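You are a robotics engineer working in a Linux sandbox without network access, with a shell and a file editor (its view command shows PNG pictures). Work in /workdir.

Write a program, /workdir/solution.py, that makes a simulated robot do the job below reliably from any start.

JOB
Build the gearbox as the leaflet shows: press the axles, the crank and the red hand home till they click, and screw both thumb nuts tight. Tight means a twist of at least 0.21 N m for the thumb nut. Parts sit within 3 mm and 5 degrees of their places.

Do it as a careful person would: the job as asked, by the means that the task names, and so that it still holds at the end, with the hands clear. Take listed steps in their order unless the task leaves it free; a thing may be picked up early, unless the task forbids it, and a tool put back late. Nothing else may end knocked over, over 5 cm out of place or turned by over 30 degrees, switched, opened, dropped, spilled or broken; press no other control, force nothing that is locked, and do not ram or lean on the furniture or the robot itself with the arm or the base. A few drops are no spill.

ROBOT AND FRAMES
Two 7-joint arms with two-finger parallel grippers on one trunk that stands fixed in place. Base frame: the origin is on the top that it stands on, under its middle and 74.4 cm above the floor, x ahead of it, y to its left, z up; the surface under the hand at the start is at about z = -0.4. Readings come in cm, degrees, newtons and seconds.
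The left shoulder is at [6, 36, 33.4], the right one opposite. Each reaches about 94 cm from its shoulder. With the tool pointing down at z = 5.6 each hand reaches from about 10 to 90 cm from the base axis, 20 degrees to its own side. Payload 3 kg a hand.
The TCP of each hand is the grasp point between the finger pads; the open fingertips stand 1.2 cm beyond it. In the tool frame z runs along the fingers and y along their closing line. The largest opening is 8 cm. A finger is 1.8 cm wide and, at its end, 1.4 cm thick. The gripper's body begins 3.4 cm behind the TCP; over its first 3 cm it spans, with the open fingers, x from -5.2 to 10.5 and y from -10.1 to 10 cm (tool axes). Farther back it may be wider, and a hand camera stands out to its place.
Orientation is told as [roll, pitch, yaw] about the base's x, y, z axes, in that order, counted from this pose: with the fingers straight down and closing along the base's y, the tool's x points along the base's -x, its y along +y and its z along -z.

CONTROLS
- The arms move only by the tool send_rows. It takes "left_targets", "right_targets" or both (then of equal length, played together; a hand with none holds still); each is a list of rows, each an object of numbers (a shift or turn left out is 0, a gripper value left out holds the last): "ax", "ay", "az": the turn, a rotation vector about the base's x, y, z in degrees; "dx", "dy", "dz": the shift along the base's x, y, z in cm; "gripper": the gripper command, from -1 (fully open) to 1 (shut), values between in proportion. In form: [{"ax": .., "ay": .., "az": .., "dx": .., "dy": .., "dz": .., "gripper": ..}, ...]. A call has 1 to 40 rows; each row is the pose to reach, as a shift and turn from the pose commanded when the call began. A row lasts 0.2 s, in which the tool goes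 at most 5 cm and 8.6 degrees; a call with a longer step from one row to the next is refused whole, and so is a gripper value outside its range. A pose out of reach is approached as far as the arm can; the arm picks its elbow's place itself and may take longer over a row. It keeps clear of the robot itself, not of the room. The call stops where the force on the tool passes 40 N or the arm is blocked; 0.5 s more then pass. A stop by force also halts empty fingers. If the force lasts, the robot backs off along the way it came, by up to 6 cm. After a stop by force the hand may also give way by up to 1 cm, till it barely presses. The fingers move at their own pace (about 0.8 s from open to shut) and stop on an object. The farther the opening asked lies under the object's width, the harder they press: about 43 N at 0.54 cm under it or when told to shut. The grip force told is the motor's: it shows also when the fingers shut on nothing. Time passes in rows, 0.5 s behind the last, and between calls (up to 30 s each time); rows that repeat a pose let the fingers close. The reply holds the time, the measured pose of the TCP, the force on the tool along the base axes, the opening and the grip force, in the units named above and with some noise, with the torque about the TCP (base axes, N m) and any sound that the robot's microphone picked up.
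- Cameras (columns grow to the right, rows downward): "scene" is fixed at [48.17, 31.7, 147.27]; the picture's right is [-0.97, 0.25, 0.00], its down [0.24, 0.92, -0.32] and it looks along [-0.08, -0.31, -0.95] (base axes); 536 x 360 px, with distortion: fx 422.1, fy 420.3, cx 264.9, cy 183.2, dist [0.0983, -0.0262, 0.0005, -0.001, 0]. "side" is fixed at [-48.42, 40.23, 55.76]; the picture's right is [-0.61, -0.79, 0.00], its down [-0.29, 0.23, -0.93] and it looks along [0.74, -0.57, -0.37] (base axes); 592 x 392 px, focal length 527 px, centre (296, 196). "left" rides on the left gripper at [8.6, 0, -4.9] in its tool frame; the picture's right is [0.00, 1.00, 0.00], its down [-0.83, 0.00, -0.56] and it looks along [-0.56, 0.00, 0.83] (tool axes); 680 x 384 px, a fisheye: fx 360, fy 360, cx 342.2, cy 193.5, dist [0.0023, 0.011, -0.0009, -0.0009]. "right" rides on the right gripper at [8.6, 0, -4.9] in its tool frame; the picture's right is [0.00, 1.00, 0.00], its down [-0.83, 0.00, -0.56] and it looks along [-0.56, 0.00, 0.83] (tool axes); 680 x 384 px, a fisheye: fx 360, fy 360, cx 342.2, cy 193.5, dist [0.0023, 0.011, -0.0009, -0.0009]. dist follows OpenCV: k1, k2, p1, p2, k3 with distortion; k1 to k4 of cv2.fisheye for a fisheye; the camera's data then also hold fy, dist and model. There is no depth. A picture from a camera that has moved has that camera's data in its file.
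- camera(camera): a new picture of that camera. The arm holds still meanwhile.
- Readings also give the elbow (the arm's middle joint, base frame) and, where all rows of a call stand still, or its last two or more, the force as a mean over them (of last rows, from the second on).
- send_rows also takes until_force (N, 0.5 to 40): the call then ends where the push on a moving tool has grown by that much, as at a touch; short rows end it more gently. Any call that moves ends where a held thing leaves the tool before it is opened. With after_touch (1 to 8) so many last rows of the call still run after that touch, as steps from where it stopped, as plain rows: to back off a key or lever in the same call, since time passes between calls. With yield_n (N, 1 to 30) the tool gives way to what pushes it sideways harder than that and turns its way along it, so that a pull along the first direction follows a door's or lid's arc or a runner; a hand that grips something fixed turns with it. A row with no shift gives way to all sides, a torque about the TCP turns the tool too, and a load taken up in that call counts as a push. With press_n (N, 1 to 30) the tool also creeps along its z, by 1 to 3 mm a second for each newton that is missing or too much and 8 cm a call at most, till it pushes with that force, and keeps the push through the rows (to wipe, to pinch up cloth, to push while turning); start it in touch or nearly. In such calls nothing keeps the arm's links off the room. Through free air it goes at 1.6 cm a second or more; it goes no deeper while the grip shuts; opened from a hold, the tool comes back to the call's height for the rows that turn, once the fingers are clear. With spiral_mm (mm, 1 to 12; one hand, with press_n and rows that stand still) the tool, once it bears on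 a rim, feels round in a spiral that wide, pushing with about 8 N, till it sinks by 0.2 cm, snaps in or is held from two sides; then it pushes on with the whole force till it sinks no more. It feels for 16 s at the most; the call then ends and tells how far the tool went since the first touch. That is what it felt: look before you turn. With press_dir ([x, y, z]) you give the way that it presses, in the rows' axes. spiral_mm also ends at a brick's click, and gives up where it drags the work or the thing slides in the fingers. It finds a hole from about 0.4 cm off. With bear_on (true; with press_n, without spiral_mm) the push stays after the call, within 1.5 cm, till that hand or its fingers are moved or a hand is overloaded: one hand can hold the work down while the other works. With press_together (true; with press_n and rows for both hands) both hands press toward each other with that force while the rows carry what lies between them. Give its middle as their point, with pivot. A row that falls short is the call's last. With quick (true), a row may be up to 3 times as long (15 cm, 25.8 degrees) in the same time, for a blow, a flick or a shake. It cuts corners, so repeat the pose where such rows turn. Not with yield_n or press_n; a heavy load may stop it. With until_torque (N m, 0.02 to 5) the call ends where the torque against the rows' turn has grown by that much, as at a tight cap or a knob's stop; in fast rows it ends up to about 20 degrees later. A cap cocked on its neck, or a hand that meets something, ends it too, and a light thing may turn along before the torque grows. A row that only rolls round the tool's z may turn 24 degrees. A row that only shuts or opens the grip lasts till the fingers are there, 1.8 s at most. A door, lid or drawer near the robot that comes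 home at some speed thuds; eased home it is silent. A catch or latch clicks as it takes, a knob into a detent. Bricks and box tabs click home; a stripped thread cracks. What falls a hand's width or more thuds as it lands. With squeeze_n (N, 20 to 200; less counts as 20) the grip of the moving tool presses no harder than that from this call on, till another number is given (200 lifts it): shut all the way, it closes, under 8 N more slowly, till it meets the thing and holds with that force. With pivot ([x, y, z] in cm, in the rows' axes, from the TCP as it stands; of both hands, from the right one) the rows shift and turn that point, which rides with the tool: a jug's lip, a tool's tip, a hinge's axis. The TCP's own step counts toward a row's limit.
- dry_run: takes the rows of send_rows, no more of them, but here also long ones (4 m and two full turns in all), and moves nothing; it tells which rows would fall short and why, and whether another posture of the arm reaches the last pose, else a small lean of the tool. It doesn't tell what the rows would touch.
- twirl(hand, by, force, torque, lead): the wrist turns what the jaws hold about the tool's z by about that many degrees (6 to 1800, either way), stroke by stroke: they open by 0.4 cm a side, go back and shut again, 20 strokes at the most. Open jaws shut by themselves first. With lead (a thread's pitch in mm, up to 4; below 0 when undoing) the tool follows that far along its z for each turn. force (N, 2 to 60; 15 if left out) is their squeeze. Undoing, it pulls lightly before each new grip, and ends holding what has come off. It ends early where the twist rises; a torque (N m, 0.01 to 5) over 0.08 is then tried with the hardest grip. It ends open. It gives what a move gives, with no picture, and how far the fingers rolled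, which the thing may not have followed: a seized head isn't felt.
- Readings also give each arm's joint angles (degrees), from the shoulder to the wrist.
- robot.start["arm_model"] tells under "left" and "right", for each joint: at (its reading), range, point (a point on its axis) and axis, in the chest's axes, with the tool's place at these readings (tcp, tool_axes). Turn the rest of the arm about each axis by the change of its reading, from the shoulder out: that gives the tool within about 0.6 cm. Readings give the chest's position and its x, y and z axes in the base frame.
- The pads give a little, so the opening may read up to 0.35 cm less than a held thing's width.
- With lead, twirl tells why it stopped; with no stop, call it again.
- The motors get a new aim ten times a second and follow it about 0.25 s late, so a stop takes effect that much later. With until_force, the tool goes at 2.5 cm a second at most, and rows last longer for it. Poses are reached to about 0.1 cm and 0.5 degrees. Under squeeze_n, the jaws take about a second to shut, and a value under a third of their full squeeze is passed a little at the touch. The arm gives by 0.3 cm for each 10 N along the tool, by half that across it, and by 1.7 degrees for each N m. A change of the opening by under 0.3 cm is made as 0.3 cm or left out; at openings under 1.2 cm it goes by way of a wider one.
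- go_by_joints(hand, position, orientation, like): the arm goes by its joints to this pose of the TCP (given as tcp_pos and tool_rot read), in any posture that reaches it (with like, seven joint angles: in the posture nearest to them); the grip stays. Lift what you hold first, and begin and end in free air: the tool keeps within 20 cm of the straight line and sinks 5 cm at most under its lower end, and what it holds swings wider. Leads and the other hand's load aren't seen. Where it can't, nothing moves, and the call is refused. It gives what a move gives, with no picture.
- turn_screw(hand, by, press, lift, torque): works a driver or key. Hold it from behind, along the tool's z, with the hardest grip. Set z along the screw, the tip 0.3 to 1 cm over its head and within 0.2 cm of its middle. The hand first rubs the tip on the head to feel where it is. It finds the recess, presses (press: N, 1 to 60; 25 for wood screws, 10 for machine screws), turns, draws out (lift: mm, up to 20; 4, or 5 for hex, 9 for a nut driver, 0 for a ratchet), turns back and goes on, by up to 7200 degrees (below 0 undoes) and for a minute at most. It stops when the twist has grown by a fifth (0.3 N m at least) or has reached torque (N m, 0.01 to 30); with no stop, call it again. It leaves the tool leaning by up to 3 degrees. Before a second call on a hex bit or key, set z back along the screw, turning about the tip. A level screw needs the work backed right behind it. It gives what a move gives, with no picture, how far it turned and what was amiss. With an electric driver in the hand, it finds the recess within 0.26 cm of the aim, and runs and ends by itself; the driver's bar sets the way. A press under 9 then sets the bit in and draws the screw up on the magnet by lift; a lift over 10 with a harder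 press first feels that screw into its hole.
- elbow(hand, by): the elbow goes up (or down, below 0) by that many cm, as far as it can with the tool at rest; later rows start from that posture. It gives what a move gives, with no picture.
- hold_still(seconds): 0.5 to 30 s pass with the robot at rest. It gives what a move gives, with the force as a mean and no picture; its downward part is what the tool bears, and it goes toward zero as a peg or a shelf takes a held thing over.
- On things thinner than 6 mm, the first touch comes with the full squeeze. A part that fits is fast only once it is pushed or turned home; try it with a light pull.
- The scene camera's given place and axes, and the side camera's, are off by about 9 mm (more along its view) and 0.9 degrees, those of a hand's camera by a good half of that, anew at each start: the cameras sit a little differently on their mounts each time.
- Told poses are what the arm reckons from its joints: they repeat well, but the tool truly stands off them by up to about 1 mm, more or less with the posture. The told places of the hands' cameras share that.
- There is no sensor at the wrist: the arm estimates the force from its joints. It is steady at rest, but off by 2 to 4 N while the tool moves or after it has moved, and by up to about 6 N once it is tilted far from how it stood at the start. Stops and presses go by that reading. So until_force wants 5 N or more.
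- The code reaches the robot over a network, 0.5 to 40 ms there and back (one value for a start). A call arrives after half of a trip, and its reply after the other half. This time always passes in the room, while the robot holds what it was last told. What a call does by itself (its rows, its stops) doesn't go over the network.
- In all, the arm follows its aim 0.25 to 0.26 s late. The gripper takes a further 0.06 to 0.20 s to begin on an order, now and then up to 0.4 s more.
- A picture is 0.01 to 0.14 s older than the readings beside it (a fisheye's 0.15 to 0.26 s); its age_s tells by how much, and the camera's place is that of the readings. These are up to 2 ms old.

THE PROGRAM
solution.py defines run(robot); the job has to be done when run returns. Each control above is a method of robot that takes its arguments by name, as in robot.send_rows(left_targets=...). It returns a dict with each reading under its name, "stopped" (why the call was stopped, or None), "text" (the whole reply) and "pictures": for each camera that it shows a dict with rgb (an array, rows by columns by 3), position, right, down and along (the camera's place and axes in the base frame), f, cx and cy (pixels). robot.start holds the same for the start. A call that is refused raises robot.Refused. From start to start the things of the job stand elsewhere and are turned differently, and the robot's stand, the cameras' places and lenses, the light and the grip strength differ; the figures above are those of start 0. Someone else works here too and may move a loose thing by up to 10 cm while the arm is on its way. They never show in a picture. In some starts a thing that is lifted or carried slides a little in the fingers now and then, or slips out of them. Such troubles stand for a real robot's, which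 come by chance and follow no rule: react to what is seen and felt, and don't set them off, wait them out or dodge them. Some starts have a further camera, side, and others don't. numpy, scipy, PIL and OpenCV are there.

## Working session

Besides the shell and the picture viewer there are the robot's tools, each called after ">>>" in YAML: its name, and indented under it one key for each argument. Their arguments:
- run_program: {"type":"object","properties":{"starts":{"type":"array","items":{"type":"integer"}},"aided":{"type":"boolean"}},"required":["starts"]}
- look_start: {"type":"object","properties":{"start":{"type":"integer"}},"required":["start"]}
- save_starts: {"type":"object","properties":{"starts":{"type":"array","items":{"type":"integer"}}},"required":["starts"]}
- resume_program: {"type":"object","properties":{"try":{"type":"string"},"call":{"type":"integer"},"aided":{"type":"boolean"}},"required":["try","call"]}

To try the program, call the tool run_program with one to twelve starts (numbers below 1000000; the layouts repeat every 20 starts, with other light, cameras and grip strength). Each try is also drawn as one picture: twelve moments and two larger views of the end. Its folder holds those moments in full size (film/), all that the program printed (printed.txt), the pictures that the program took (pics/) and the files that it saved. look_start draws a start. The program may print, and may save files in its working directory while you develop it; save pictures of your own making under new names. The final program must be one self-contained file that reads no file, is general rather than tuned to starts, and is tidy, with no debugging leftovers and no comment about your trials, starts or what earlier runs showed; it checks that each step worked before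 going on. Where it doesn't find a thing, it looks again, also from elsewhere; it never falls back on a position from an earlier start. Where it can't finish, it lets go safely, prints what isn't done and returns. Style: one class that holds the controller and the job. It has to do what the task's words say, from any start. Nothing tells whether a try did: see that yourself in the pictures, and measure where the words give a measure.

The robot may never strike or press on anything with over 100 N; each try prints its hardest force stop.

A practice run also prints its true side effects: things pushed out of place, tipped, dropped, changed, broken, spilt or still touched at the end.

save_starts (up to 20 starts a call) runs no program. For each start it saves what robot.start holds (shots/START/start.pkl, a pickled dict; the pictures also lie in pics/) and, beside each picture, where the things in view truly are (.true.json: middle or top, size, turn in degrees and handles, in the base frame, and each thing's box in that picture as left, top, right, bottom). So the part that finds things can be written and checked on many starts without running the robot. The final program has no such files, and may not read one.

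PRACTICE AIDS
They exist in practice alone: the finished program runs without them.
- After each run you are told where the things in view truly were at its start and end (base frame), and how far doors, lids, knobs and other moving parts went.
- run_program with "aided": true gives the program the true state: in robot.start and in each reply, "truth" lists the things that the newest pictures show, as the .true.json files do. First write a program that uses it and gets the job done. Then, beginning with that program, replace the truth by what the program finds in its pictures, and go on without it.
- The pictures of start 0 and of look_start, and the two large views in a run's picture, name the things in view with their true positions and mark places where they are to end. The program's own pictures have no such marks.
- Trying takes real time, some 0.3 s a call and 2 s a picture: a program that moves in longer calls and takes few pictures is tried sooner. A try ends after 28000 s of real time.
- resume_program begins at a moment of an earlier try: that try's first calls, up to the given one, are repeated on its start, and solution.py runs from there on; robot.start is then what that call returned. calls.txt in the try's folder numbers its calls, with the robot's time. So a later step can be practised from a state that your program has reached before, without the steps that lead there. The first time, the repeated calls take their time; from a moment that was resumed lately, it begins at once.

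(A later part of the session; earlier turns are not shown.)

```bash
cd /workdir && cat src/50_plan.py src/60_handle.py
```

```text
    # ================================================================== choosing how to take a part
    def way_to(self, tool, lift=3.0):
        """The way by which the tool comes down to a pose, and leaves it."""
        above = self.raised(tool, lift)
        return [self.shifted(above, -4 * tool[:3, 2]), above, tool]

    def holds(self, part):
        """Ways to close the fingers on a part: its pose, the pads' place in it, their heading, its width, a cost."""
        kind = part.kind
        for pose in (part.pose, part.pose @ self.pose((0, 0, kind.height), roll=180))[:kind.ends]:
            facing = self.heading(pose[:3, 2])
            if kind.ends == 2 and pose[2, 2] < -0.5:
                continue
            if abs(pose[2, 2]) > 0.995 or part.name == "bridge":
                for shift, skew in product(kind.shifts, kind.skews):
                    yield pose, (shift, 0, kind.grip), self.heading(pose[:3, 0]) + skew, kind.width, abs(shift) / 6
            elif part.name == "crank" or pose[2, 2] < -0.5:
                line = self.toward(facing + 90) @ pose[:3, :3]
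                across = kind.corners @ line
                yield pose, line * (across.min() + across.max()) / 2 + (0, 0, 1.45), facing, np.ptp(across), 0
            else:
                yield pose, (0, 0, kind.grip + 0.3), facing, kind.width, 0
            for skew in (0, 30, -30) if abs(pose[2, 2]) < 0.2 else ():
                yield pose, (0, 0, kind.top / 2), facing + 90 + skew, kind.top + abs(skew) / 40, abs(skew) / 40

    def grasps(self, part, tilt, play=0.0):
        """The holds of a part as options for the tool, which leans about the fingers' closing line."""
        floor = max(self.apply(part.pose, part.kind.corners)[:, 2].min(), self.table)
        lift = max([3] + [self.table + step.entry + 0.5 - floor for step in self.steps if self.on_pin(part.pose, step)])
        for (pose, pads, yaw, width, cost), turn in product(self.holds(part), (0, 180)):
            tool = self.pose(self.apply(pose, pads), yaw + turn, tilt) @ self.DOWN
            corner = 0.85 * abs(tool[2, 2]) + 0.9 * abs(tool[2, 0])
            tool[2, 3] = max(tool[2, 3] + (corner - 0.85) * (pose[2, 2] > 0.995), floor + 0.05 + corner)
            tool = self.shifted(tool, -self.PAD * tool[:3, 2])
            yield SimpleNamespace(part=part, pose=pose, held=np.linalg.inv(tool) @ pose, width=width, tilt=tilt,
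                                  way=self.way_to(tool, lift), opening=min(width + play, 8), cost=cost + (tilt / 36) ** 2)

    def pickups(self, hand, part, tilt, blocks):
        """The stations at which a hand can take a part; of a round one that stands, only the best."""
        alike = part.kind.turns == 1 and abs(part.pose[2, 2]) > 0.995
        for play in (1.8, 0.7):
            found = list(islice(self.stations(hand, self.grasps(part, tilt, play), blocks), 1 if alike else None))
            if found:
                break
        return found

    def seat(self, step, turn=0.0):
        return self.pose((step.x, 0, step.home), turn)

    def on_pin(self, pose, step):
        """Whether a part in some pose is, at any depth, on the pin or in the hole of a step."""
        pose = np.linalg.inv(self.base.pose) @ pose
        return pose[2, 2] > 0.95 and self.apart(pose[:3, 3], (step.x, 0)) < 0.8 and pose[2, 3] < step.entry - 0.1

    def approach(self, step, held, turn):
        """Tool poses for a step: over its hole or pin, at its mouth, and as far down as the hand may follow."""
        home = self.base.pose @ self.seat(step, turn) @ np.linalg.inv(held)
        mouth = self.raised(home, step.entry - step.home)
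        return [self.raised(mouth, 3), mouth, self.raised(home, max(self.table + step.entry - 2.9 - home[2, 3], 0))]

    def deliveries(self, hand, step, held, blocks):
        """Yields the stations at which a hand that holds a part so can do a step, the best first."""
        kind = self.kinds[step.name]
        turns = {1: range(0, 360, 15), 2: (0, 180)}.get(kind.turns, (0,)) if self.rightable(held) else ()
        return self.stations(hand, [SimpleNamespace(way=self.approach(step, held, turn), opening=kind.width + 1,
                                                    turn=turn, cost=max(0.6 + held[2, 2], 0)) for turn in turns], blocks)

    @staticmethod
    def rightable(held):
        """Whether leaning the tool brings a part that is held so upright."""
        return held[2, 2] < -0.05 and abs(held[1, 2]) < 0.2

    def free_spots(self, part, hands, blocks):
        """Yields bare places of the table, some way apart; first the roomy ones near the part and in easy reach."""
        spots = np.array(list(product(range(4, 70, 2), range(-84, 85, 2), [self.table])))
        room = np.min([self.block_gaps(spots, blocks), self.margin[self.cells(spots)] - 6, np.hypot(*spots.T[:2]) - 16,
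                       cv2.distanceTransform(self.wood, cv2.DIST_L2, 5)[self.cells(spots)]], 0) - part.kind.width / 2
        strain = np.max([np.abs(np.hypot(*(spots - self.shoulder[hand]).T[:2]) - 52) for hand in hands], 0)
        cost = np.linalg.norm(spots - part.pose[:3, 3], axis=1) - 8 * np.minimum(room, 6) + 5 * np.maximum(strain - 16, 0)
        cost[(room < 2) | (strain > 28)] = np.inf
        while cost.min() < np.inf:
            spot = spots[cost.argmin()]
            cost[np.linalg.norm(spots - spot, axis=1) < 5] = np.inf
            yield spot

    def setdowns(self, pickup, held, taker):
        """Yields stations at which a held part can be put down for a hand to take it anew: upright, or else lying."""
        part, kind = pickup.part, pickup.part.kind
        blocks, outline = self.blocks(part, True), self.balls(kind)[:, :3]
        pitches = {np.degrees(np.arctan2(held[0, 2], -held[2, 2])).clip(-41, 66), pickup.tilt, -24, 50, 57}
        leans = {pitch: np.degrees(np.arccos((self.pose(pitch=pitch) @ self.DOWN @ held)[2, 2].clip(-1, 1))) for pitch in pitches}
        standing = {pitch: lean / 40 for pitch, lean in leans.items() if lean < kind.sway}
        lying = {pitch: 3 + abs(lean - 90) / 40 for pitch, lean in leans.items()
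                 if abs(lean - 90) < 20 and (pitch == pickup.tilt or abs(held[1, 2]) < 0.2)}
        for costs, hand, tilt in (standing, taker.hand, taker.tilt), (lying, taker.hand, -20), (lying, pickup.hand, -20):
            for spot in islice(self.free_spots(part, (pickup.hand, hand), blocks), 40 * bool(costs)):
                options = []
                for pitch, turn in product(costs, range(0, 360, 30)):
                    tool = self.pose(yaw=self.heading(pickup.way[-1][:3, 1]) + turn, pitch=pitch) @ self.DOWN
                    foot = self.apply(tool @ held, kind.corners)[:, 2].min()
                    tool[:3, 3] = (*(spot - (tool @ held)[:3, 3])[:2], self.table + 0.1 - foot)
                    under = self.apply(tool @ held, outline) * (1, 1, 0)
                    if self.block_gaps(under, blocks).min() > 2 and self.wood[self.cells(under)].all():
                        options.append(SimpleNamespace(way=self.way_to(tool), opening=min(pickup.width + 1.2, 8),
                                                       cost=costs[pitch]))
                for station in islice(self.stations(pickup.hand, options, blocks), 1 + 3 * (kind.turns > 1)):
                    station.pose = station.way[-1] @ held
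                    if costs is standing:
                        station.pose = self.pose((*station.pose[:2, 3], self.table), self.heading(station.pose[:3, 0]))
                    onward = self.pickups(hand, self.part(part.name, station.pose, 1), tilt, blocks)
                    if any(self.rightable(each.held) for each in onward):
                        yield station

    def takers(self, step, blocks):
        """For each hand that can do a step with a part taken upright, the easiest lean of its tool."""
        model = self.part(step.name, self.pose((0, 0, self.table)), 1)
        for hand in self.HANDS:
            best = SimpleNamespace(cost=np.inf)
            for tilt in self.TILTS:
                for grasp in islice(self.grasps(model, tilt), 1 if model.kind.turns == 1 else None):
                    for delivery in islice(self.deliveries(hand, step, grasp.held, blocks), int(grasp.cost < best.cost)):
                        if grasp.cost + 1.5 * delivery.cost < best.cost:
                            best = SimpleNamespace(hand=hand, tilt=tilt, cost=grasp.cost + 1.5 * delivery.cost)
            if best.cost < np.inf:
                yield best

    def plan(self, step, parts):
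        """The best pickup of one of some parts for a step, and the taker for whom to put it down first, if any."""
        least, best, pickups = np.inf, None, []
        for part in parts:
            blocks = self.blocks(part)
            for tilt, hand in product(self.TILTS + (-10, -24) * bool(part.pose[2, 2] < 0.95), self.HANDS):
                for pickup in self.pickups(hand, part, tilt, blocks) if (tilt / 36) ** 2 + 0.2 < least else ():
                    pickups.append(pickup)
                    for delivery in islice(self.deliveries(hand, step, pickup.held, blocks), 1):
                        cost = pickup.cost + 1.5 * delivery.cost + 4 * (pickup.pose[2, 2] < 0.995 and part.kind.sway > 0)
                        if cost < least and pickup.width == part.kind.width:
                            least, best = cost, (pickup, None)
        takers = list(self.takers(step, self.blocks(parts[0]))) if least > 1.5 else []
        for pickup, taker in sorted(product(pickups, takers), key=lambda pair: (
                not self.rightable(pair[0].held), pair[0].cost + pair[1].cost)):
            cost = 1.2 + pickup.cost + taker.cost
            if cost + 0.3 + 3 * (not self.rightable(pickup.held)) < least:
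                for setdown in islice(self.setdowns(pickup, pickup.held, taker), 1):
                    if cost + setdown.cost < least:
                        least, best = cost + setdown.cost, (pickup, taker)
        if not best:
            raise self.Setback(f"no hand gets at the {step.name}", parts[0])
        return best

    # ================================================================== taking and putting down
    def balls(self, kind):
        """Balls over a part, in its own frame."""
        corners = kind.corners
        points = np.vstack([corners[::max(len(corners) // 24, 1)], *(corners[:8] * (part, 1, 1) for part in (1, 0.6, 0.2))])
        return np.c_[points, np.full(len(points), 0.6)]

    def pick(self, pickup):
        """Looks at a part from close by, takes it and lifts it."""
        hand, part, kind = pickup.hand, pickup.part, pickup.part.kind
        self.go_to([pickup])
        view = self.look(hand)
        pose = self.refit([view], kind, part.pose, (24, 14, 8, 5, 4))
        agreement = self.agreement(view, self.shape(kind, pose), pose)
        if agreement is None:
            pose = part.pose
        elif agreement < 0.3:
            raise self.Setback(f"the {part.name} is not where it was", part)
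        correction = pose @ np.linalg.inv(part.pose)
        pickup.way, part.pose = correction @ np.array(pickup.way), correction @ pickup.pose
        if self.move(hand, pickup.way[1]) and self.lower(hand, pickup.way[2], 0.5, 10) < 0.35:
            self.grip(hand, 0, squeeze_n=200)
        if not self.squeezes(hand) or abs(self.opening(hand) - pickup.width) > (0.4 if part.pose[2, 2] > 0.995 else 1):
            self.release(hand, pickup.opening, pickup.way)
            raise self.Setback(f"the fingers missed the {part.name}", part)
        held, balls = np.linalg.inv(self.tool(hand)) @ part.pose, self.balls(kind)
        held[1, 3] = pickup.held[1, 3]
        balls[:, :3] = self.apply(held, balls[:, :3])
        self.load = SimpleNamespace(hand=hand, part=part, pickup=pickup, held=held, balls=balls, width=self.opening(hand))
        self.move(hand, pickup.way[1], 0.6)
        self.move(hand, pickup.way[0])

    def release(self, hand, opening, way):
        """Opens the fingers and goes back up a way."""
        self.load = None
        self.grip(hand, opening)
        for pose in way[-2::-1]:
            self.move(hand, pose, 1.5)

    def put_down(self, stations):
        """Puts the carried part down at the first of some stations that the arm gets to."""
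        part = self.load.part
        station = self.go_to(stations)
        self.move(station.hand, station.way[1])
        self.lower(station.hand, station.way[2], 0.3)
        self.release(station.hand, station.opening, station.way)
        part.pose = station.pose

    def let_go(self):
        """Puts what a hand still carries back where it was taken, or else down where the hand is."""
        try:
            if self.load:
                self.put_down([self.load.pickup] * 2)
        except self.Setback:
            if self.load:
                hand, self.load = self.load.hand, None
                way = [self.aim[hand], self.raised(self.aim[hand], self.table + 1.3 - self.aim[hand][2, 3])]
                self.lower(hand, way[1], 0.5)
                self.release(hand, self.opening(hand) + 1.2, way)

    # ================================================================== fitting
    def support(self, view, shape, pose):
        """The share of a shape's outline that lies on edges of a picture, lengthwise or else crosswise."""
        camera = np.linalg.inv(pose) @ self.camera(view)
        rows = self.edges(view, shape, camera, 5)
        here, *aside = (self.project(view, rows[:, :3] + by, camera) for by in ((0, 0, 0), (0.1, 0, 0), (0, 0.1, 0)))
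        weights = np.minimum(((aside - here) * rows[:, 3:5]).sum(2) ** 2, 1)
        return ((weights @ ((rows[:, 8] > 0.5) & (np.abs(rows[:, 7]) < 3)) + 12) / (weights.sum(1) + 20)).min()

    def sight_base(self, hand):
        """Corrects the base's pose by a picture from close by."""
        view, shape = self.look(hand), self.shape(self.base.kind, self.base.pose)
        if self.load:
            carried = np.linalg.inv(self.base.pose) @ self.load.part.pose
            shape["cover"] = shape.get("cover", []) + [self.apply(carried, solid)
                                                       for solid in self.solids(self.load.part.kind.shape)]
        self.base.pose[2, 3] = self.table
        pose = self.fit([view], shape, self.base.pose, (0.3, 0.3, 0.1, 0, 0, 0.7), (6, 3, 2))
        if self.support(view, shape, pose) > 0.45:
            self.base.pose = self.raised(pose, self.table - pose[2, 3])
        elif not self.base_confirmed:
            raise self.Setback("the base is not where it was", self.base)

    def thread(self, step):
        """Brings the carried part over its hole or pin, lowers it as far as it goes freely, and lets go."""
        hand, part, held = self.load.hand, self.load.part, self.load.held
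        station = self.go_to(self.deliveries(hand, step, held, self.blocks()))
        self.sight_base(hand)
        over, mouth, _ = self.approach(step, held, station.turn)
        sideways = self.heading(mouth[:3, 1])
        self.move(hand, self.raised(mouth, 1.2))
        for along, across in self.PECKS:
            aside = along * self.toward(sideways - 90) + across * self.toward(sideways)
            if along or across:
                self.move(hand, self.shifted(self.raised(mouth, self.above(hand, mouth)), aside))
            if self.lower(hand, self.shifted(self.raised(mouth, -0.7), aside), 0.12) < 0.45:
                break
            self.move(hand, self.raised(self.aim[hand], 0.5))
        else:
            self.move(hand, over)
            raise self.Setback(f"the {part.name} did not go on", self.base)
        for turn in (0, 7, -7, 3, -3, 11, -11, 15, -15) if step.how == "mesh" else (0,):
            end = self.shifted(self.approach(step, held, station.turn + turn)[2], aside)
            if turn:
                self.move(hand, self.raised(self.aim[hand], 0.7))
                self.move(hand, self.raised(end, self.above(hand, end)))
            if self.lower(hand, end, 0.2) < 0.6:
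                break
        self.release(hand, part.kind.width + 1, [self.raised(self.aim[hand], -self.above(hand, over)), end])

    def either_hand(self, options, x):
        """Yields stations of both hands at a place along the base, where they may touch what stands there."""
        blocks, place = self.blocks(), self.apply(self.base.pose, (x, 0, 0))
        blocks = blocks[np.hypot(*(blocks[:, :2] - place[:2]).T) > 0.8]
        away = {hand: np.linalg.norm(self.tool(hand)[:3, 3] - place) / 80 for hand in self.HANDS}
        return merge(*(self.stations(hand, options, blocks) for hand in self.HANDS),
                     key=lambda station: station.cost + away[station.hand])

    def feel(self, x, top, straddle=0.0, press=False):
        """Lowers the fingertips on to a place along the base, and may press there till it clicks.

        Returns by how much they stay higher than the top that is expected.
        """
        options = []
        for yaw, tilt in product(range(0, 360, 15), self.TILTS):
            local = self.pose((x, 0, top), yaw, tilt) @ self.DOWN @ self.pose((0.8 * np.sign(tilt), 0, -1.2))
            options.append(SimpleNamespace(way=[self.raised(self.base.pose @ local, up) for up in (4.5, 0.2)],
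                                           local=local, opening=straddle, cost=abs(tilt) / 25))
        station = self.go_to(self.either_hand(options, x))
        hand = station.hand
        self.sight_base(hand)
        goal = self.base.pose @ station.local
        if self.lower(hand, self.raised(goal, 1), 0.4) < 0.2:
            self.lower(hand, self.raised(goal, -0.7), 0.1)
        high = self.above(hand, goal)
        for force in (10, 17, 24, 30, 36) if press and -0.3 < high < 1.4 else ():
            drift = (self.tool(hand) - self.aim[hand])[:3, 3] * (1, 1, 0)
            self.move(hand, self.shifted(self.raised(goal, high - self.GIVE * force), -drift), 0.1)
            high = self.above(hand, goal)
            if self.clicked:
                break
        self.move(hand, self.raised(goal, 4.5), 1.5)
        return high

    def free_turn(self, hand, poses, blocks):
        """How many of some poses the tool can go through from where it is."""
        postures = self.trace(hand, self.joints(hand), poses, self.scene(hand, blocks), self.opening(hand))
        short = re.search(r"row (\d+)", self.robot.dry_run(**self.rows(hand, poses))["text"])
        return max(min(len(postures), int(short[1]) - 2 if short else len(poses)), 0)

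    def screw(self, step, high):
        """Runs a nut that stands so high down its stud, stroke by stroke; tells whether it came tight."""
        nut = self.part("nut", self.base.pose @ self.seat(step), 1)

        def turned(tool, angle, up=0.0):
            return nut.pose @ self.pose((0, 0, max(up, 0.05)), -angle) @ np.linalg.inv(nut.pose) @ tool

        options = [grasp for tilt in self.TILTS for grasp in self.grasps(nut, tilt, 0.8)]
        for option in options:
            option.way = [self.raised(option.way[-1], 4)] + [turned(option.way[-1], angle) for angle in (0, 20, 0, -20, 0)]
            option.cost *= 3
        station = self.go_to(self.either_hand(options, step.x))
        hand, tool, blocks = station.hand, station.way[-1], self.blocks()
        blocks = blocks[np.hypot(*(blocks[:, :2] - nut.pose[:2, 3]).T) > 0.8]
        if self.lower(hand, turned(tool, 0, high), 0.5) > 0.3:
            return False
        first, last = (sign * 8 * self.free_turn(hand, [turned(tool, sign * angle, high) for angle in range(8, 121, 8)], blocks)
                       for sign in (-1, 1))

        def turn_to(angle, pace, lead=0.0, **options):
            start = -self.heading((self.aim[hand] @ np.linalg.inv(tool))[:3, 0])
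            angles = np.linspace(start, angle, int(np.clip(np.ceil(abs(angle - start) / pace), 1, 40)) + 1)[1:]
            self.follow(hand, [turned(tool, each, high - lead * (each - start) / 360) for each in angles], **options)
            return (-self.heading((self.tool(hand) @ np.linalg.inv(tool))[:3, 0]) - start) / 360

        resisted = 0
        for _ in range(150 if last - first > 20 else 0):
            turn_to(first, 8)
            turn_to(first + 4, 2)
            self.grip(hand, 0, squeeze_n=30)
            high -= self.PITCH * turn_to(first + 16, 1.5, until_torque=self.TIGHT)
            resisted = resisted + 1 if "torque" in (self.state["stopped"] or "") else 0
            high -= self.PITCH * turn_to(first + 24 if resisted else last, 8, self.PITCH, squeeze_n=20,
                                         until_torque=1.5 * self.TIGHT)
            self.grip(hand, station.opening)
            if resisted == 2 or high < -0.5:
                break
        self.move(hand, self.raised(self.aim[hand], 3.5), 1.5)
        return resisted == 2

    def settle(self, part, step):
        """Presses or screws home a part that is on its pin, as its step asks, and checks that it sits at its height."""
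        kind, seat = part.kind, self.base.pose @ self.seat(step)
        if "collar" in part.name:
            hand = min(self.HANDS, key=lambda hand: np.linalg.norm((self.tool(hand) - seat)[:3, 3]))
            seen = (self.agreement(self.look(hand), self.shape(kind, seat), seat) or 0) > 0.4
            high = 0 if seen or self.belief(self.inspect(seat[:3, 3], 3), kind, seat) > 0.35 else -9
        else:
            high = self.feel(step.x, step.home + kind.top, kind.straddle, step.how == "press")
        if step.how == "screw" and -0.3 < high < 1.5:
            if not self.screw(step, high):
                raise self.Setback("the nut did not come tight")
            high = self.feel(step.x, step.home + kind.top, kind.straddle)
        turn = self.heading((np.linalg.inv(seat) @ part.pose)[:3, 0])
        tolerance = 0.1 if step.how == "press" and not self.clicked else 0.3
        part.pose = self.raised(seat @ self.pose(yaw=turn), high if high > -tolerance else 12)
        if high < -tolerance:
            raise self.Setback(f"the {part.name} is not at its place", part)
        part.stuck = high > tolerance
        if part.stuck:
            raise self.Setback(f"the {part.name} sits {high * 10:.0f} mm high")
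        part.seat = self.seat(step, turn)

    # ================================================================== the job
    def recover(self, setback, step):
        """Empties the hand and finds again what a setback has put in doubt."""
        print(f"Setback: {setback.args[0]}.")
        things = [self.load.part] if self.load else []
        things += [thing for thing in setback.args[1:] if not (things and thing is things[0])]
        self.let_go()
        for thing in things:
            holders = [holder for holder in self.loose("holder") if self.in_holder(thing, holder.pose)]
            seat = self.base.pose @ self.seat(step)
            if thing is self.base:
                self.locate(thing)
                self.base_confirmed = self.apart(seat[:3, 3], (self.base.pose @ self.seat(step))[:3, 3]) < 0.3
            elif not self.on_pin(thing.pose, step):
                for holder in holders:
                    self.locate(holder)
                self.locate(thing, [thing.found] + [self.raised(seat, up) for up in np.arange(0, step.entry - step.home, 0.4)])

    def attempt(self, step, early=False):
        """Takes a step one move further; tells whether it is done."""
        if not self.loose(step.name):
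            self.search([], [step.name], True)
        parts = self.loose(step.name)
        if not parts:
            raise self.Setback(f"the {step.name} was not found")
        threaded = [part for part in parts if self.on_pin(part.pose, step)]
        if threaded and not threaded[0].stuck:
            self.settle(threaded[0], step)
            return True
        pickup, taker = self.plan(step, threaded or parts)
        pickup.part.found, pickup.part.stuck, self.clicked = pickup.part.pose, False, False
        self.pick(pickup)
        if taker:
            self.put_down(self.setdowns(pickup, self.load.held, taker))
        else:
            self.thread(step)
        return False

    def make_room(self, step):
        """Moves a part away that no hand would get at once the gearbox stands; tells whether none is left."""
        ways = list(product(self.TILTS, self.HANDS))
        for part in self.loose(step.name) if step.name != "axle" else ():
            later, now = self.blocks(part, True), self.blocks(part)
            if not any(self.pickups(hand, part, tilt, later) for tilt, hand in ways):
                for pickup in (pickup for tilt, hand in ways for pickup in self.pickups(hand, part, tilt, now)[:2]):
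                    taker = SimpleNamespace(hand=pickup.hand, tilt=0)
                    if next(self.setdowns(pickup, pickup.held, taker), None):
                        part.found = part.pose
                        self.pick(pickup)
                        self.put_down(self.setdowns(pickup, self.load.held, taker))
                        return False
        return True

    def persist(self, action, step):
        """Repeats an action until it is done, recovering from its setbacks."""
        self.barred, self.base_confirmed = {hand: [] for hand in self.HANDS}, False
        for _ in range(16):
            try:
                if action(step):
                    return
            except self.Setback as setback:
                self.recover(setback, step)
        raise self.Setback(f"too many tries at the {step.name}")

    def build(self):
        """Does the leaflet's steps in their order, and tells what is left if it cannot finish."""
        left = list(self.steps)
        try:
            self.survey()
            for step in self.steps:
                self.persist(self.make_room, step)
            while left:
                self.persist(self.attempt, left[0])
                left.pop(0)
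            print("The gearbox is built.")
        except (self.Setback, self.robot.Refused) as trouble:
            print(f"Stopped: {trouble.args[0]}. Not done: {', '.join(step.name for step in left)}.")
            self.let_go()
        for hand in self.HANDS:
            self.park(hand)


def run(robot):
    GearboxBuilder(robot).build()
```

```bash
cd /workdir && grep -E "TOUCH|DRY|no station" runs/037_start31/printed.txt; cp dev/fresh.py /tmp/fresh_exp37.py; : > dev/fresh.py; cat src/40_survey.py
```

```text
  TOUCH 0 1.24
  TOUCH 45 1.46
  TOUCH none 55
  TOUCH none 62
  TOUCH none 70
  TOUCH none 80
  TOUCH -20 1.46
  TOUCH -28 1.47
  TOUCH -36 1.62
  TOUCH -45 3.23
  no station right -90 35
  no station right -90 50
  no station right -90 57
  no station right -90 64
  no station right -90 72
  no station right -90 -24
  no station right -90 -35
  DRY right -50 35 1 15.2 (row 13: the arm would meet the robot's body; shor
  no station right -50 50
  no station right -50 57
  no station right -50 64
  no station right -50 72
  DRY right -50 -24 1 13.2 
  DRY right -50 -35 3 12.1 
  DRY right -20 35 1 15.2 
  DRY right -20 50 1 12.6 
  no station right -20 57
  no station right -20 64
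  no station right -20 72
  DRY right -20 -24 1 13.2 
  DRY right -20 -35 3 11.9 
  DRY left -50 57 2 11.4 
  DRY left -50 64 2 10.1 
  DRY left -50 72 3 11.6 
  DRY left -50 -24 1 16.5 
  DRY left -50 -35 3 13.2 

    # ================================================================== looking round
    def look(self, hand):
        """A picture from a hand, taken once the arm has come to rest."""
        self.call("hold_still", seconds=0.7)
        return self.view(hand, self.robot.camera(camera=hand)["pictures"][hand], self.tool(hand), self.opening(hand))

    def look_from(self, hand, pose):
        """A picture from a pose, or None if the arm does not get there."""
        station = next(self.stations(hand, [SimpleNamespace(way=[pose], opening=self.opening(hand), cost=0)]), None)
        return self.look(hand) if station and self.travel(hand, station.joints) else None

    def inspect(self, place, count, height=14.0):
        """Pictures of a place from just above everything that stands there, each from another side."""
        views, bearings = [], list(range(0, 360, 20))
        for hand in sorted(self.HANDS, key=lambda hand: abs(self.apart(place, self.shoulder[hand]) - 42)):
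            while len(views) < count:
                options = []
                for bearing, pitch, (slant, extra) in product(bearings, (0, -20, 25), ((34, 0), (45, 2), (25, 8))):
                    tool = self.pose(yaw=bearing, pitch=pitch) @ self.DOWN
                    eye = self.apply(tool, self.CAMERA) + (0, 0, self.table + height + extra)
                    spot = place - self.toward(bearing) * (eye[2] - place[2]) * np.tan(np.radians(slant - pitch / 2))
                    tool[:3, 3] = (*(spot - eye)[:2], self.table + height + extra)
                    options.append(SimpleNamespace(way=[tool], opening=8, bearing=bearing, cost=abs(pitch) / 40 + extra / 8))
                try:
                    station = self.go_to(self.stations(hand, options, self.blocks()))
                except self.Setback:
                    break
                views.append(self.look(hand))
                bearings = [bearing for bearing in bearings if abs(self.wrap(bearing - station.bearing)) > 70]
        return views

    def sweep(self, shift=0.0):
        """Pictures of the table all round both arms, from above everything that stands on it."""
        views = []
        for hand in self.HANDS:
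            self.park(self.other(hand))
            for bearing, reach, pitch in ((-72, 36, 36), (-40, 34, 40), (-40, 44, 5), (-3, 44, 5), (-3, 34, 40),
                                          (35, 34, 40), (35, 44, 5), (70, 34, 36)):
                bearing = bearing * self.SIDE[hand] + shift
                place = self.shoulder[hand] * (1, 1, 0) + self.toward(bearing) * reach + (0, 0, 33)
                view = self.look_from(hand, self.pose(place, bearing, pitch) @ self.DOWN)
                if view:
                    self.chart(view)
                    views.append(view)
        self.outline_unknown()
        return views

    def calibrate(self, hand, views, over_base, rise=0.7):
        """Works out how a camera sits on its mount from the fingers in some views and the base in others."""
        fingers = [SimpleNamespace(**{**vars(view), "hidden": view.border}) for view in views]
        mounts = np.array([np.linalg.inv(view.tool) @ view.told for view in views])

        def cameras(values):
            around = [np.linalg.inv(self.nudged(self.base.pose, values[6:])) @ view.told for view in over_base]
            return np.array([*mounts, *around]) @ self.nudged(np.eye(4), values)

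        values = self.adjust(fingers + over_base, [self.TIPS] * len(views) + [self.kinds["base"].shape] * len(over_base),
                             cameras, (0.5, 0.5, 0.8, 0.5, 0.5, 0.5, 1, 1, rise, 0.1, 0.1, 2), (40, 25, 14, 8, 4, 3, 2))
        self.seating[hand] = self.nudged(np.eye(4), values)
        if over_base:
            self.base.pose = self.nudged(self.base.pose, values[6:] * (1, 1, 1, 0, 0, 1))

    def circle_base(self, hand):
        """Pictures of the base from one spot above it, with the wrist turned between them."""
        self.park(self.other(hand))
        line = (self.base.pose[:3, 3] - self.shoulder[hand]) * (1, 1, 0)
        place = self.shoulder[hand] * (1, 1, 0) + self.toward(self.heading(line)) * np.clip(np.hypot(*line[:2]), 36, 68)
        views = [self.look_from(hand, self.pose(place + (0, 0, 16), self.heading(line) + turn * self.SIDE[hand])
                                @ self.DOWN) for turn in (90, 0, -90, -180)]
        return [view for view in views if view]

    def identify(self, views, names, fallen=False):
        """Adds the things of some kinds to the parts, looking closer where in doubt; returns the kinds still short."""
        inspected, doubts = [], [None]
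        while doubts and len(inspected) < 12:
            colours = {self.kinds[name].colour for name in names if self.lacking(name)}
            found = [part for name, kind in self.kinds.items() if kind.colour in colours
                     for part in self.candidates(views, name, fallen)]
            seen, doubts = list(self.parts), []
            for part in sorted(found, key=lambda part: -part.belief):
                if not self.claimed(self.middle(part), part.kind, seen):
                    seen.append(part)
                    close = any(self.apart(self.middle(part), place) < 3 for place in inspected)
                    if part.name in names and self.lacking(part.name) and part.belief > (0.55 if close else 0.75 + fallen):
                        self.parts.append(part)
                    elif part.belief > 0.35 and not close:
                        doubts.append(part)
            colours = {self.kinds[name].colour for name in names if self.lacking(name)}
            doubts = {part.kind.colour: self.middle(part) for part in doubts[::-1] if part.kind.colour in colours}
            for place in doubts.values():
                inspected.append(place)
                views = views + self.inspect(place, 3)
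        return [name for name in names if self.lacking(name)]

    def lacking(self, name):
        return self.kinds[name].count - sum(part.name == name for part in self.parts)

    def search(self, views, names, fallen):
        """Looks for the things of some kinds in some views and then all over the table; returns the kinds still short."""
        for shift in (18, -18):
            if not self.identify(views, names, fallen):
                return []
            views = self.sweep(shift)
            if self.base:
                views += self.inspect(self.apply(self.base.pose, (shift / 2, 0, self.PLATE)), 3, 18)
            fallen = fallen or shift < 0
        return self.identify(views, names, fallen)

    def gauge(self, fingers):
        """Calibrates both cameras on the base, whose height is felt, and on some views of the fingers."""
        close = {}
        for hand in self.HANDS[::-1]:
            close[hand], before = self.circle_base(hand), (self.seating[hand], self.base.pose)
            self.calibrate(hand, fingers[hand], close[hand])
            if not self.base_confirmed and any(self.support(view, self.base.kind.shape, self.base.pose) < 0.3
                                               for view in close[hand]):
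                self.seating[hand], self.base.pose = before
                raise self.Setback("the base is not where it was", self.base)
        self.table = self.base.pose[2, 3]
        self.table += self.feel(0, self.PLATE)
        for hand in self.HANDS:
            self.base.pose[2, 3] = self.table
            self.calibrate(hand, fingers[hand], close[hand], 0.02)
        return True

    def survey(self):
        """Maps the table, calibrates the cameras and finds the parts."""
        for hand in self.HANDS:
            self.chart(self.look(hand))
        for hand in self.HANDS:
            self.park(hand)
            self.chart(self.look(hand))
        views = self.sweep()
        own = {hand: [view for view in views if view.hand == hand] for hand in self.HANDS}
        for hand in self.HANDS:
            self.calibrate(hand, own[hand], [])
        if self.search(views, ["base"], False):
            raise self.Setback("the base was not found")
        self.base = self.parts[0]
        self.persist(lambda _: self.gauge({hand: own[hand][:4] for hand in self.HANDS}), self.steps[0])
        self.search(views, [name for name in self.kinds if name not in ("base", "axle")], False)
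        for holder, slot in product(self.loose("holder"), self.SLOTS):
            self.parts.append(self.part("axle", holder.pose @ self.pose((slot, 0, 0.6)), holder.belief))
        grid = np.array(list(product(range(-20, 90), range(-100, 101), [self.table])))
        self.wood[self.cells(grid[self.block_gaps(grid, self.blocks()) < 3])] = 1

    def loose(self, name):
        return [part for part in self.parts if part.name == name and part.seat is None]

    def locate(self, part, guesses=()):
        """Finds a thing again that has slipped or was moved: at some guessed poses, near by, or anywhere."""
        kind, before = part.kind, part.pose
        views = self.inspect(np.r_[self.middle(part)[:2], self.table + 2], 3, 16)
        poses = [self.refit(views, kind, pose, (9, 6, 4)) for pose in (before, *guesses) if views]
        part.belief, part.pose = max(((self.belief(views, kind, pose), pose) for pose in poses),
                                     key=lambda trial: trial[0], default=(1, before))
        if part.belief < 0.55:
            self.parts = [other for other in self.parts if other is not part]
            count = len(self.parts)
            self.search(views, [part.name], True)
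            if len(self.parts) == count:
                raise self.Setback(f"the {part.name} is lost")
            part.pose, self.parts[count] = self.parts[count].pose, part
        if part.name == "holder":
            part.pose = part.pose @ self.pose(yaw=180 * (part.pose[:3, 0] @ before[:3, 0] < 0))
            for axle in self.loose("axle"):
                if self.in_holder(axle, before):
                    axle.pose = part.pose @ np.linalg.inv(before) @ axle.pose

    @staticmethod
    def in_holder(part, holder):
        return part.pose[2, 2] > 0.99 and (np.abs((np.linalg.inv(holder) @ part.pose)[:3, 3]) < (7, 1, 1)).all()

    def blocks(self, without=None, finished=False):
        """The things on the table as rounded blocks: x, y, yaw, half length, half width, rounding, top.

        One part may be left out, and the gearbox may be taken as finished.
        """
        left_out = without, self.load and self.load.part
        things = [(part.kind, self.place_of(part)) for part in self.parts if all(part is not other for other in left_out)]
        things += [(self.kinds[step.name], self.base.pose @ self.seat(step)) for step in self.steps if finished]
        rows = []
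        for kind, pose in things:
            solids = [solid for solids in kind.shape.values() for solid in solids]
            if kind is self.kinds["base"]:
                solids = kind.shape["grey"] + [self.cylinder(0.4, 0, self.STUD_TOP, x) for x in self.STUDS]
            for solid in solids:
                corners = self.apply(pose, solid)
                centre, size, yaw = cv2.minAreaRect(corners[:, :2].astype(np.float32))
                rounding = min(size) / 2 * (len(solid) > 8 and abs(pose[2, 2]) > 0.9)
                top = corners[:, 2].max() - 0.25 * (min(size) > 3)
                rows.append((*centre, yaw, size[0] / 2 - rounding, size[1] / 2 - rounding, rounding, top))
        return np.reshape(rows, (-1, 7))

    def place_of(self, part):
        return part.pose if part.seat is None else self.base.pose @ part.seat
```

```bash
cd /workdir && cat dev/t_plan3.py; cat dev/tail.py; cat dev/sum.sh; cat dev/ed.py; cat dev/off.py
```

```text
from replay import *
from multiprocessing import Pool
import io,contextlib,traceback
class Sim(GearboxBuilder):
    def pick(s,p): s.p=p; s.load=SimpleNamespace(hand=p.hand,part=p.part,held=p.held)
    def put_down(s,st):
        d=next(st); p=s.p; print('  relay',s.phase,p.part.name,p.hand,p.part.pose[:2,3].round(),f'tilt {p.tilt} w {p.width:.1f} c {p.cost:.1f} ->',d.pose[:2,3].round(),f'up {d.pose[2,2]:.1f} c {d.cost:.1f} {time.time()-s.t:.0f}s'); p.part.pose=d.pose; s.load=None; s.t=time.time()
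    def thread(s,step):
        p=s.p; d=next(s.deliveries(p.hand,step,p.held,s.blocks()))
        if max(p.cost,d.cost)>2.5 or time.time()-s.t>10 or abs(p.tilt)>35: print('  ',step.name,p.hand,p.part.pose[:2,3].round(),f'tilt {p.tilt} c {p.cost:.1f} d {d.cost:.1f} {time.time()-s.t:.0f}s')
        p.part.pose=s.base.pose@s.seat(step,d.turn); s.load=None
    def go_to(s,st):
        d=next(iter(st),None)
        if d is None or d.cost>1.6 or (abs(d.way[-1][2,2])<.99 and s.what=='screw'): print('    ',s.what,'NONE' if d is None else f'{d.hand} tilt {np.degrees(np.arccos(min(1,-d.way[-1][2,2]))):.0f} c {d.cost:.1f}')
        raise KeyError
    def settle(s,part,step):
        if 'collar' not in part.name:
            s.what='feel '+part.name
            with contextlib.suppress(KeyError): s.feel(step.x,step.home+part.kind.top,part.kind.straddle)
        if step.how=='screw':
            s.what='screw'
            with contextlib.suppress(KeyError): s.screw(step,.8)
        part.seat=s.seat(step)
def sim(g):
    for g.phase,act in (('early',g.make_room),('',g.attempt)):
        for step in g.steps:
            g.t=time.time()
            try:
                for k in range(6):
                    if act(step): break
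                else: raise g.Setback('loop')
            except g.Setback as e:
                q=g.loose(step.name); print('  NOWAY',step.name,e.args[0][:4],[p.pose[:2,3].round() for p in q],f'{time.time()-g.t:.0f}s'); q[0].seat=g.seat(step)
def shifted_layout(a):
    n,*d=a.split(','); g=layout([r for r in SURV if r[9:]==n][0]); g.__class__=Sim
    if d:
        dx,dy=int(d[0]),int(d[1])
        for p in g.parts: p.pose=g.shifted(p.pose,(dx,dy,0))
        W=g.wood.copy(); W[120:150,60:200]=1
        g.wood=np.roll(W,(dx,dy),(0,1)); g.margin=np.roll(g.margin,(dx,dy),(0,1)); g.widen_room(g.free+(dx,dy))
        for y in (-36,36): g.wood[:147,130+y-10:130+y+11]=0
    grid=np.array(list(product(range(-20,90),range(-100,101),[g.table]))); g.wood[g.cells(grid[g.block_gaps(grid,g.blocks())<3])]=1
    return g
def one(a):
    b=io.StringIO(); t=time.time()
    with contextlib.redirect_stdout(b):
        g=shifted_layout(a); print(a,'base',g.base.pose[:2,3].round(),round(g.heading(g.base.pose[:3,0])))
        try: sim(g)
        except Exception: print(traceback.format_exc())
    return b.getvalue().replace('\n',f' time {time.time()-t:.0f}\n',1)
if __name__=='__main__':
    for o in Pool(2).imap(one,sys.argv[1:] or [r[9:] for r in SURV]+['21,-1,30','22,1,-10','35,0,10']): print(o,end='',flush=True)


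# ---- development tail
import time, pickle, traceback
np.set_printoptions(suppress=True, linewidth=200, precision=2)
TN={'gearbox base':'base','short brass collar':'short collar','medium brass collar':'medium collar','tall brass collar':'tall collar','input pinion':'pinion','output gear':'green gear','pillar sleeve':'sleeve','wooden bridge':'bridge','scale ring':'ring','steel axle':'axle','thumb nut':'nut','indicator hand':'red hand','crank':'crank'}
class Dev(GearboxBuilder):
    n=0; cur=None; skip=(); early=True
    def __init__(self,robot):
        self.log=[]; self.t0=time.time(); self.keys=set(robot.start)-{'heard'}; self.states={}
        if 'arm_model' not in robot.start: robot.start['arm_model']=pickle.load(open('/workdir/runs/%s/log.pkl'%open('/workdir/dev/resume.txt').read().split()[0],'rb'))[0]['arm_model']
        if 'time' not in robot.start: robot.start.update(robot.hold_still(seconds=.5))
        super().__init__(robot)
    def call(self,control,**a):
        self.n+=1; old=self.state
        h=a.get('hand') or ('left' if 'left_targets' in a else 'right')
        try: super().call(control,**a)
        except self.robot.Refused as e:
            self.n-=1; print(f'    #{self.n} REFUSED',control,e); raise
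        finally:
          r=self.state
          if control!='hold_still' and r is not old or r.get('heard'):
            o={k:v for k,v in a.items() if not k.endswith('targets') and k not in('hand','position','orientation','like')}
            x={k:v for k,v in r.items() if k not in self.keys and 'mean' not in k and k!='truth' and 'allow' not in k and 'so far' not in k and 'stopped' not in k}
            print(f'    #{self.n}',h[0],control[:4],o or '',np.array(r[h+'_tcp_pos']),np.array(r[h+'_tool_rot']),'F',np.array(r[h+'_ft_force']),'Tz',r[h+'_wrist_torque'][2],'op',r[h+'_opening'],r[h+'_finger_force'],(r['stopped'] or '').split(';')[0].split(': ')[-1][:70],x or '')
    def free_turn(self,*a):
        self.n+=1; k=super().free_turn(*a); print('  free turn',k*8); return k
    def look(self,hand):
        self.call('hold_still',seconds=0.7); r=self.robot.camera(camera=hand); self.n+=1; p=r['pictures'][hand]
        self.log.append(dict(n=self.n,hand=hand,tool=self.tool(hand),opening=self.opening(hand),truth=r.get('truth'),seating=dict(self.seating),table=self.table,cur=self.cur and self.cur.name,
            by=traceback.extract_stack()[-2].name+'<'+traceback.extract_stack()[-4].name,held=self.load and self.load.held,
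            parts=[(q.name,q.pose.copy(),q.seat) for q in self.parts],joints={h:self.joints(h) for h in self.HANDS},pic={k:v for k,v in p.items() if k!='rgb'}))
        T=[t for t in r.get('truth') or [] if self.cur and (TN.get(t['name'])==self.cur.name or t['name']=='double gear' and self.cur.name==('white gear' if t['size'][2]>4 else 'blue gear') or t['name'] not in TN and t['name']!='double gear' and self.cur.name.split()[-1] in t['name'])]
        T=sorted(T,key=lambda t:self.apart(t['centre'],self.tool(hand)[:3,3]))[:1]
        print(f'    #{self.n} look',*[(t['centre'],t.get('yaw'),t.get('tilt'),t.get('foot_top_z')) for t in T])
        return self.view(hand,p,self.tool(hand),self.opening(hand))
    def survey(self):
        if self.state['time']>1:
            run,n,*m=open('/workdir/dev/resume.txt').read().split()
            st=pickle.loads(pickle.load(open(f'/workdir/runs/{run}/states.pkl','rb'))[int(n)]); k=st.pop('index'); vars(self).update(st); self.n=int((m or [n])[0]); self.skip=set(range(k)); self.early=False
            for p in self.parts: p.kind=self.kinds[p.name]
            exec(open('/workdir/dev/patch.py').read(),dict(globals(),self=self)); return
        super().survey()
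        exec(open('/workdir/dev/fresh.py').read(),dict(globals(),self=self))
        print('table',round(self.table,3))
        for p in self.parts: print('part',p.name,p.pose[:3,3],round(p.belief,2))
    def persist(self,action,step):
        k=[s is step for s in self.steps].index(True)
        if k in self.skip or action==self.make_room and not self.early: return
        if action==self.attempt:
            self.states[self.n]=pickle.dumps(dict({k:getattr(self,k) for k in 'parts base seating table wood margin free walls tints backward'.split()},index=k))
            print('STEP',k,'#',self.n,step.name,step.x,'t',self.state['time'],'real',round(time.time()-self.t0),'base',self.base.pose[:3,3],round(self.heading(self.base.pose[:3,0]),2),flush=True)
        super().persist(action,step)
    def pick(self,p):
        self.cur=p.part; was=p.part.pose[:3,3].copy(); print('  pick',p.part.name,p.hand,was,'tilt',p.tilt,'w',round(p.width,1),'cost',round(p.cost,2),p.joints.round())
        super().pick(p); print('  picked: op',self.load.width,'held',self.load.held[:3,3])
    def put_down(self,s):
        p=self.load.part; super().put_down(s); print('  put down',p.name,p.pose[:3,3],round(p.pose[2,2],2))
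    def feel(self,x,top,*a,**k):
        r=super().feel(x,top,*a,**k); print('  feel',x,round(top,2),'->',round(r,3)); return r
    def agreement(self,v,s,p):
        r=super().agreement(v,s,p); by=traceback.extract_stack()[-2].name
        if by in('pick','settle','thread'): print('  agree',by,r and round(r,2))
        return r
    def sight_base(self,hand):
        was=self.base.pose.copy(); super().sight_base(hand); d=self.difference(self.base.pose,was)[[0,1,5]]
        if np.abs(d[:2]).max()>.15: print('  base moved',d)
    def support(self,*a):
        r=super().support(*a); print('  support' if r<.55 else '    #%d support'%self.n,round(r,2)); return r
    def locate(self,part,*a):
        was=part.pose[:3,3].copy(); super().locate(part,*a); print('  located',part.name,was,'->',part.pose[:3,3],'up',round(part.pose[2,2],2),'belief',round(part.belief,2))
def run(robot):
    g=Dev(robot)
    try: g.build()
    except Exception: print(traceback.format_exc())
    pickle.dump(({k:v for k,v in robot.start.items() if k!='pictures'},g.log),open('log.pkl','wb'))
    pickle.dump(g.states,open('states.pkl','wb'))
    print('END t',g.state['time'],'real',round(time.time()-g.t0)); print(' '*3000)
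#!/bin/sh
for r in "$@"; do echo; echo $r; grep -E "^[^ ]|^  [a-zA-Z]|heard|spiral|passe[sd]|blocked" runs/$r/printed.txt | grep -vE "^part|picked|^ *$|agree pick 0.[5-9]|agree settle 0.[5-9]" | sed -E "s/ t [0-9.]+ real.*//; s/cost .*//; s/#([0-9]+) .*heard.: /#\1 /; s/#([0-9]+) .*spiral.*touch.: /#\1 spiral /; s/  +/ /g; s/\[ /[/g; s/ \]/]/g; s/feel [-0-9.]+ [0-9.]+ ->/f/; s/\.([0-9])[0-9]([] ])/.\1\2/g; s/'//g" | cut -c1-190 | awk '/^STEP/{printf "\n"} {printf "%s;",$0}' ; done; echo
def sub(f,a,b):
    s=open(f).read(); assert a in s,(f,a); open(f,'w').write(s.replace(a,b))
def between(f,a,b,new):
    s=open(f).read(); i=s.index(a); j=s.index(b,i) if b else len(s); open(f,'w').write(s[:i]+new+s[j:])
import pickle,numpy as np,sys,cv2,glob,time
sys.path.insert(0,'/workdir/dev')
np.set_printoptions(suppress=True,linewidth=200,precision=3)
exec(''.join(open(f).read() for f in sorted(glob.glob('/workdir/src/*.py'))))
STARTS=[s for s in range(20) if s!=9]
class Rb:
    class Refused(Exception): pass
def blank(st=None):
    g=GearboxBuilder.__new__(GearboxBuilder); g.seating={h:np.eye(4) for h in g.HANDS}
    return g
def data(s): return pickle.load(open(f'/workdir/data/views{s}.pkl','rb'))
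PAL=dict(grey=(200,200,200),blue=(0,0,255),green=(0,200,0),brown=(140,60,140),orange=(255,130,0),red=(255,0,0),brass=(255,255,0),black=(0,130,130),steel=(255,120,255))
def classes(g,v):
    im=np.zeros_like(v.rgb); im[g.mask(v,'wood')>0]=(50,40,30)
    for c,col in PAL.items(): im[g.mask(v,c)>0]=col
    return im
def sheet(ims,cols,out='/workdir/v/a.png',scale=1):
    h=max(i.shape[0] for i in ims); w=max(i.shape[1] for i in ims)
    W=np.zeros((h*((len(ims)+cols-1)//cols),w*cols,3),'uint8')
    for i,im in enumerate(ims): W[i//cols*h:i//cols*h+im.shape[0],i%cols*w:i%cols*w+im.shape[1]]=im
    if scale!=1: W=cv2.resize(W,None,fx=scale,fy=scale,interpolation=cv2.INTER_AREA if scale<1 else cv2.INTER_CUBIC)
    cv2.imwrite(out,W[...,::-1])
def draw(g,v,shape,pose,im=None,k=1,col=(0,255,0),reach=None):
    im=cv2.resize(v.rgb,None,fx=k,fy=k,interpolation=cv2.INTER_CUBIC) if im is None else im
    cam=np.linalg.inv(pose)@g.camera(v)
    def dots(P,c):
        for p in ((P+.5)*k-.5).round().astype(int):
            if 0<=p[0]<im.shape[1] and 0<=p[1]<im.shape[0]: im[p[1],p[0]]=c
    for c,sol in shape.items(): dots(g.outline(v,sol,cam)[1],col)
    if reach:
        e=g.edges(v,shape,cam,reach); dots(e[e[:,8]>.5][:,5:7],(255,0,255))
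    return im
def crop(g,v,shape,pose,size=240,reach=None,pad=8,text='',frame=None,gain=True):
    P=g.project(v,g.apply(pose,np.vstack([np.vstack(s) for s in (frame or shape).values()])))
    c=(P.min(0)+P.max(0))/2; half=np.ptp(P,axis=0).max()/2+pad; k=size/2/half
    im=cv2.warpAffine(v.rgb,np.array([[k,0,size/2-k*c[0]],[0,k,size/2-k*c[1]]]),(size,size),flags=cv2.INTER_CUBIC)
    if gain: im=np.clip(im*(110/max(im.mean(),20)),0,255).astype('uint8')
    cam=np.linalg.inv(pose)@g.camera(v)
    def dots(P,col):
        for p in ((P-c)*k+size/2).round().astype(int):
            if 0<=p[0]<size and 0<=p[1]<size: im[p[1],p[0]]=col
    for cc,sol in shape.items(): dots(g.outline(v,sol,cam)[1],(0,255,255))
    if reach:
        e=g.edges(v,shape,cam,reach); dots(e[e[:,8]>.5][:,5:7],(255,0,255))
    im=im[::-1,::-1].copy(); cv2.putText(im,text,(2,11),0,.38,(255,255,255)); return im
from scipy.spatial import cKDTree
def measure(g,groups,fn,q,free,spread,reaches=(3,3,2,2),verbose=True):
    """groups: list of [views,pose]; poses float by spread; q[free] shared."""
    q=np.array(q,float); sp=np.array(spread,float); idx=np.flatnonzero(sp>0)
    for reach in reaches:
        A=np.eye(len(free))*1.; b=np.zeros(len(free)); allr=[]
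        for G in groups:
            Jq=[];Jp=[];R=[]
            for v in G[0]:
                cam=np.linalg.inv(G[1])@g.camera(v)
                for c in fn(q):
                    e=g.edges(v,{c:fn(q)[c]},cam,reach); e=e[e[:,8]>.5]
                    if not len(e): continue
                    def d(qq):
                        _,P,N=g.outline(v,fn(qq)[c],cam); k=cKDTree(P).query(e[:,5:7])[1]; return ((P[k]-e[:,5:7])*N[k]).sum(1)
                    r=-e[:,7]; R.append(r); cols=[]
                    for j in free:
                        dq=np.zeros(len(q)); dq[j]=.04
                        same=all(np.array_equal(x,y) for x,y in zip(fn(q+dq)[c],fn(q)[c]))
                        cols.append(r*0 if same else (d(q+dq)-d(q-dq))/.08)
                    Jq.append(np.array(cols).T); cols=[]
                    for j in idx:
                        by=np.zeros(6); by[j]=1e-3
                        cols.append((((g.project(v,e[:,:3],np.linalg.inv(g.nudged(G[1],by))@g.camera(v))-e[:,5:7])*e[:,3:5]).sum(1)-r)/1e-3)
                    Jp.append(np.array(cols).T)
            if not R: G[2:]=[None]; continue
            Jq=np.vstack(Jq);Jp=np.vstack(Jp);R=np.concatenate(R); w=1/(1+(R/(reach/3))**2); allr.append(R)
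            Hpp=np.linalg.inv(Jp.T*w@Jp+np.diag(10/sp[idx]**2)); Hqp=Jq.T*w@Jp
            A+=Jq.T*w@Jq-Hqp@Hpp@Hqp.T; b+=Jq.T@(w*R)-Hqp@Hpp@(Jp.T@(w*R)); G[2:]=[(Hpp,Hqp,Jp.T@(w*R))]
        dq=-np.linalg.solve(A,b); q[free]+=dq
        for G in groups:
            if G[2] is None: continue
            Hpp,Hqp,gp=G[2]; by=np.zeros(6); by[idx]=-Hpp@(gp+Hqp.T@dq); G[1]=g.nudged(G[1],by)
        if verbose: print(q.round(3),np.median(abs(np.concatenate(allr))).round(3))
    return q
def crop2(g,v,shape,pose,size=120,text='',pad=8,reach=None):
    u=SimpleNamespace(**{**vars(v),'rgb':classes(g,v)}); return np.vstack([crop(g,v,{},pose,size,None,pad,text,shape),crop(g,u,shape,pose,size,None,pad,gain=False)])
```

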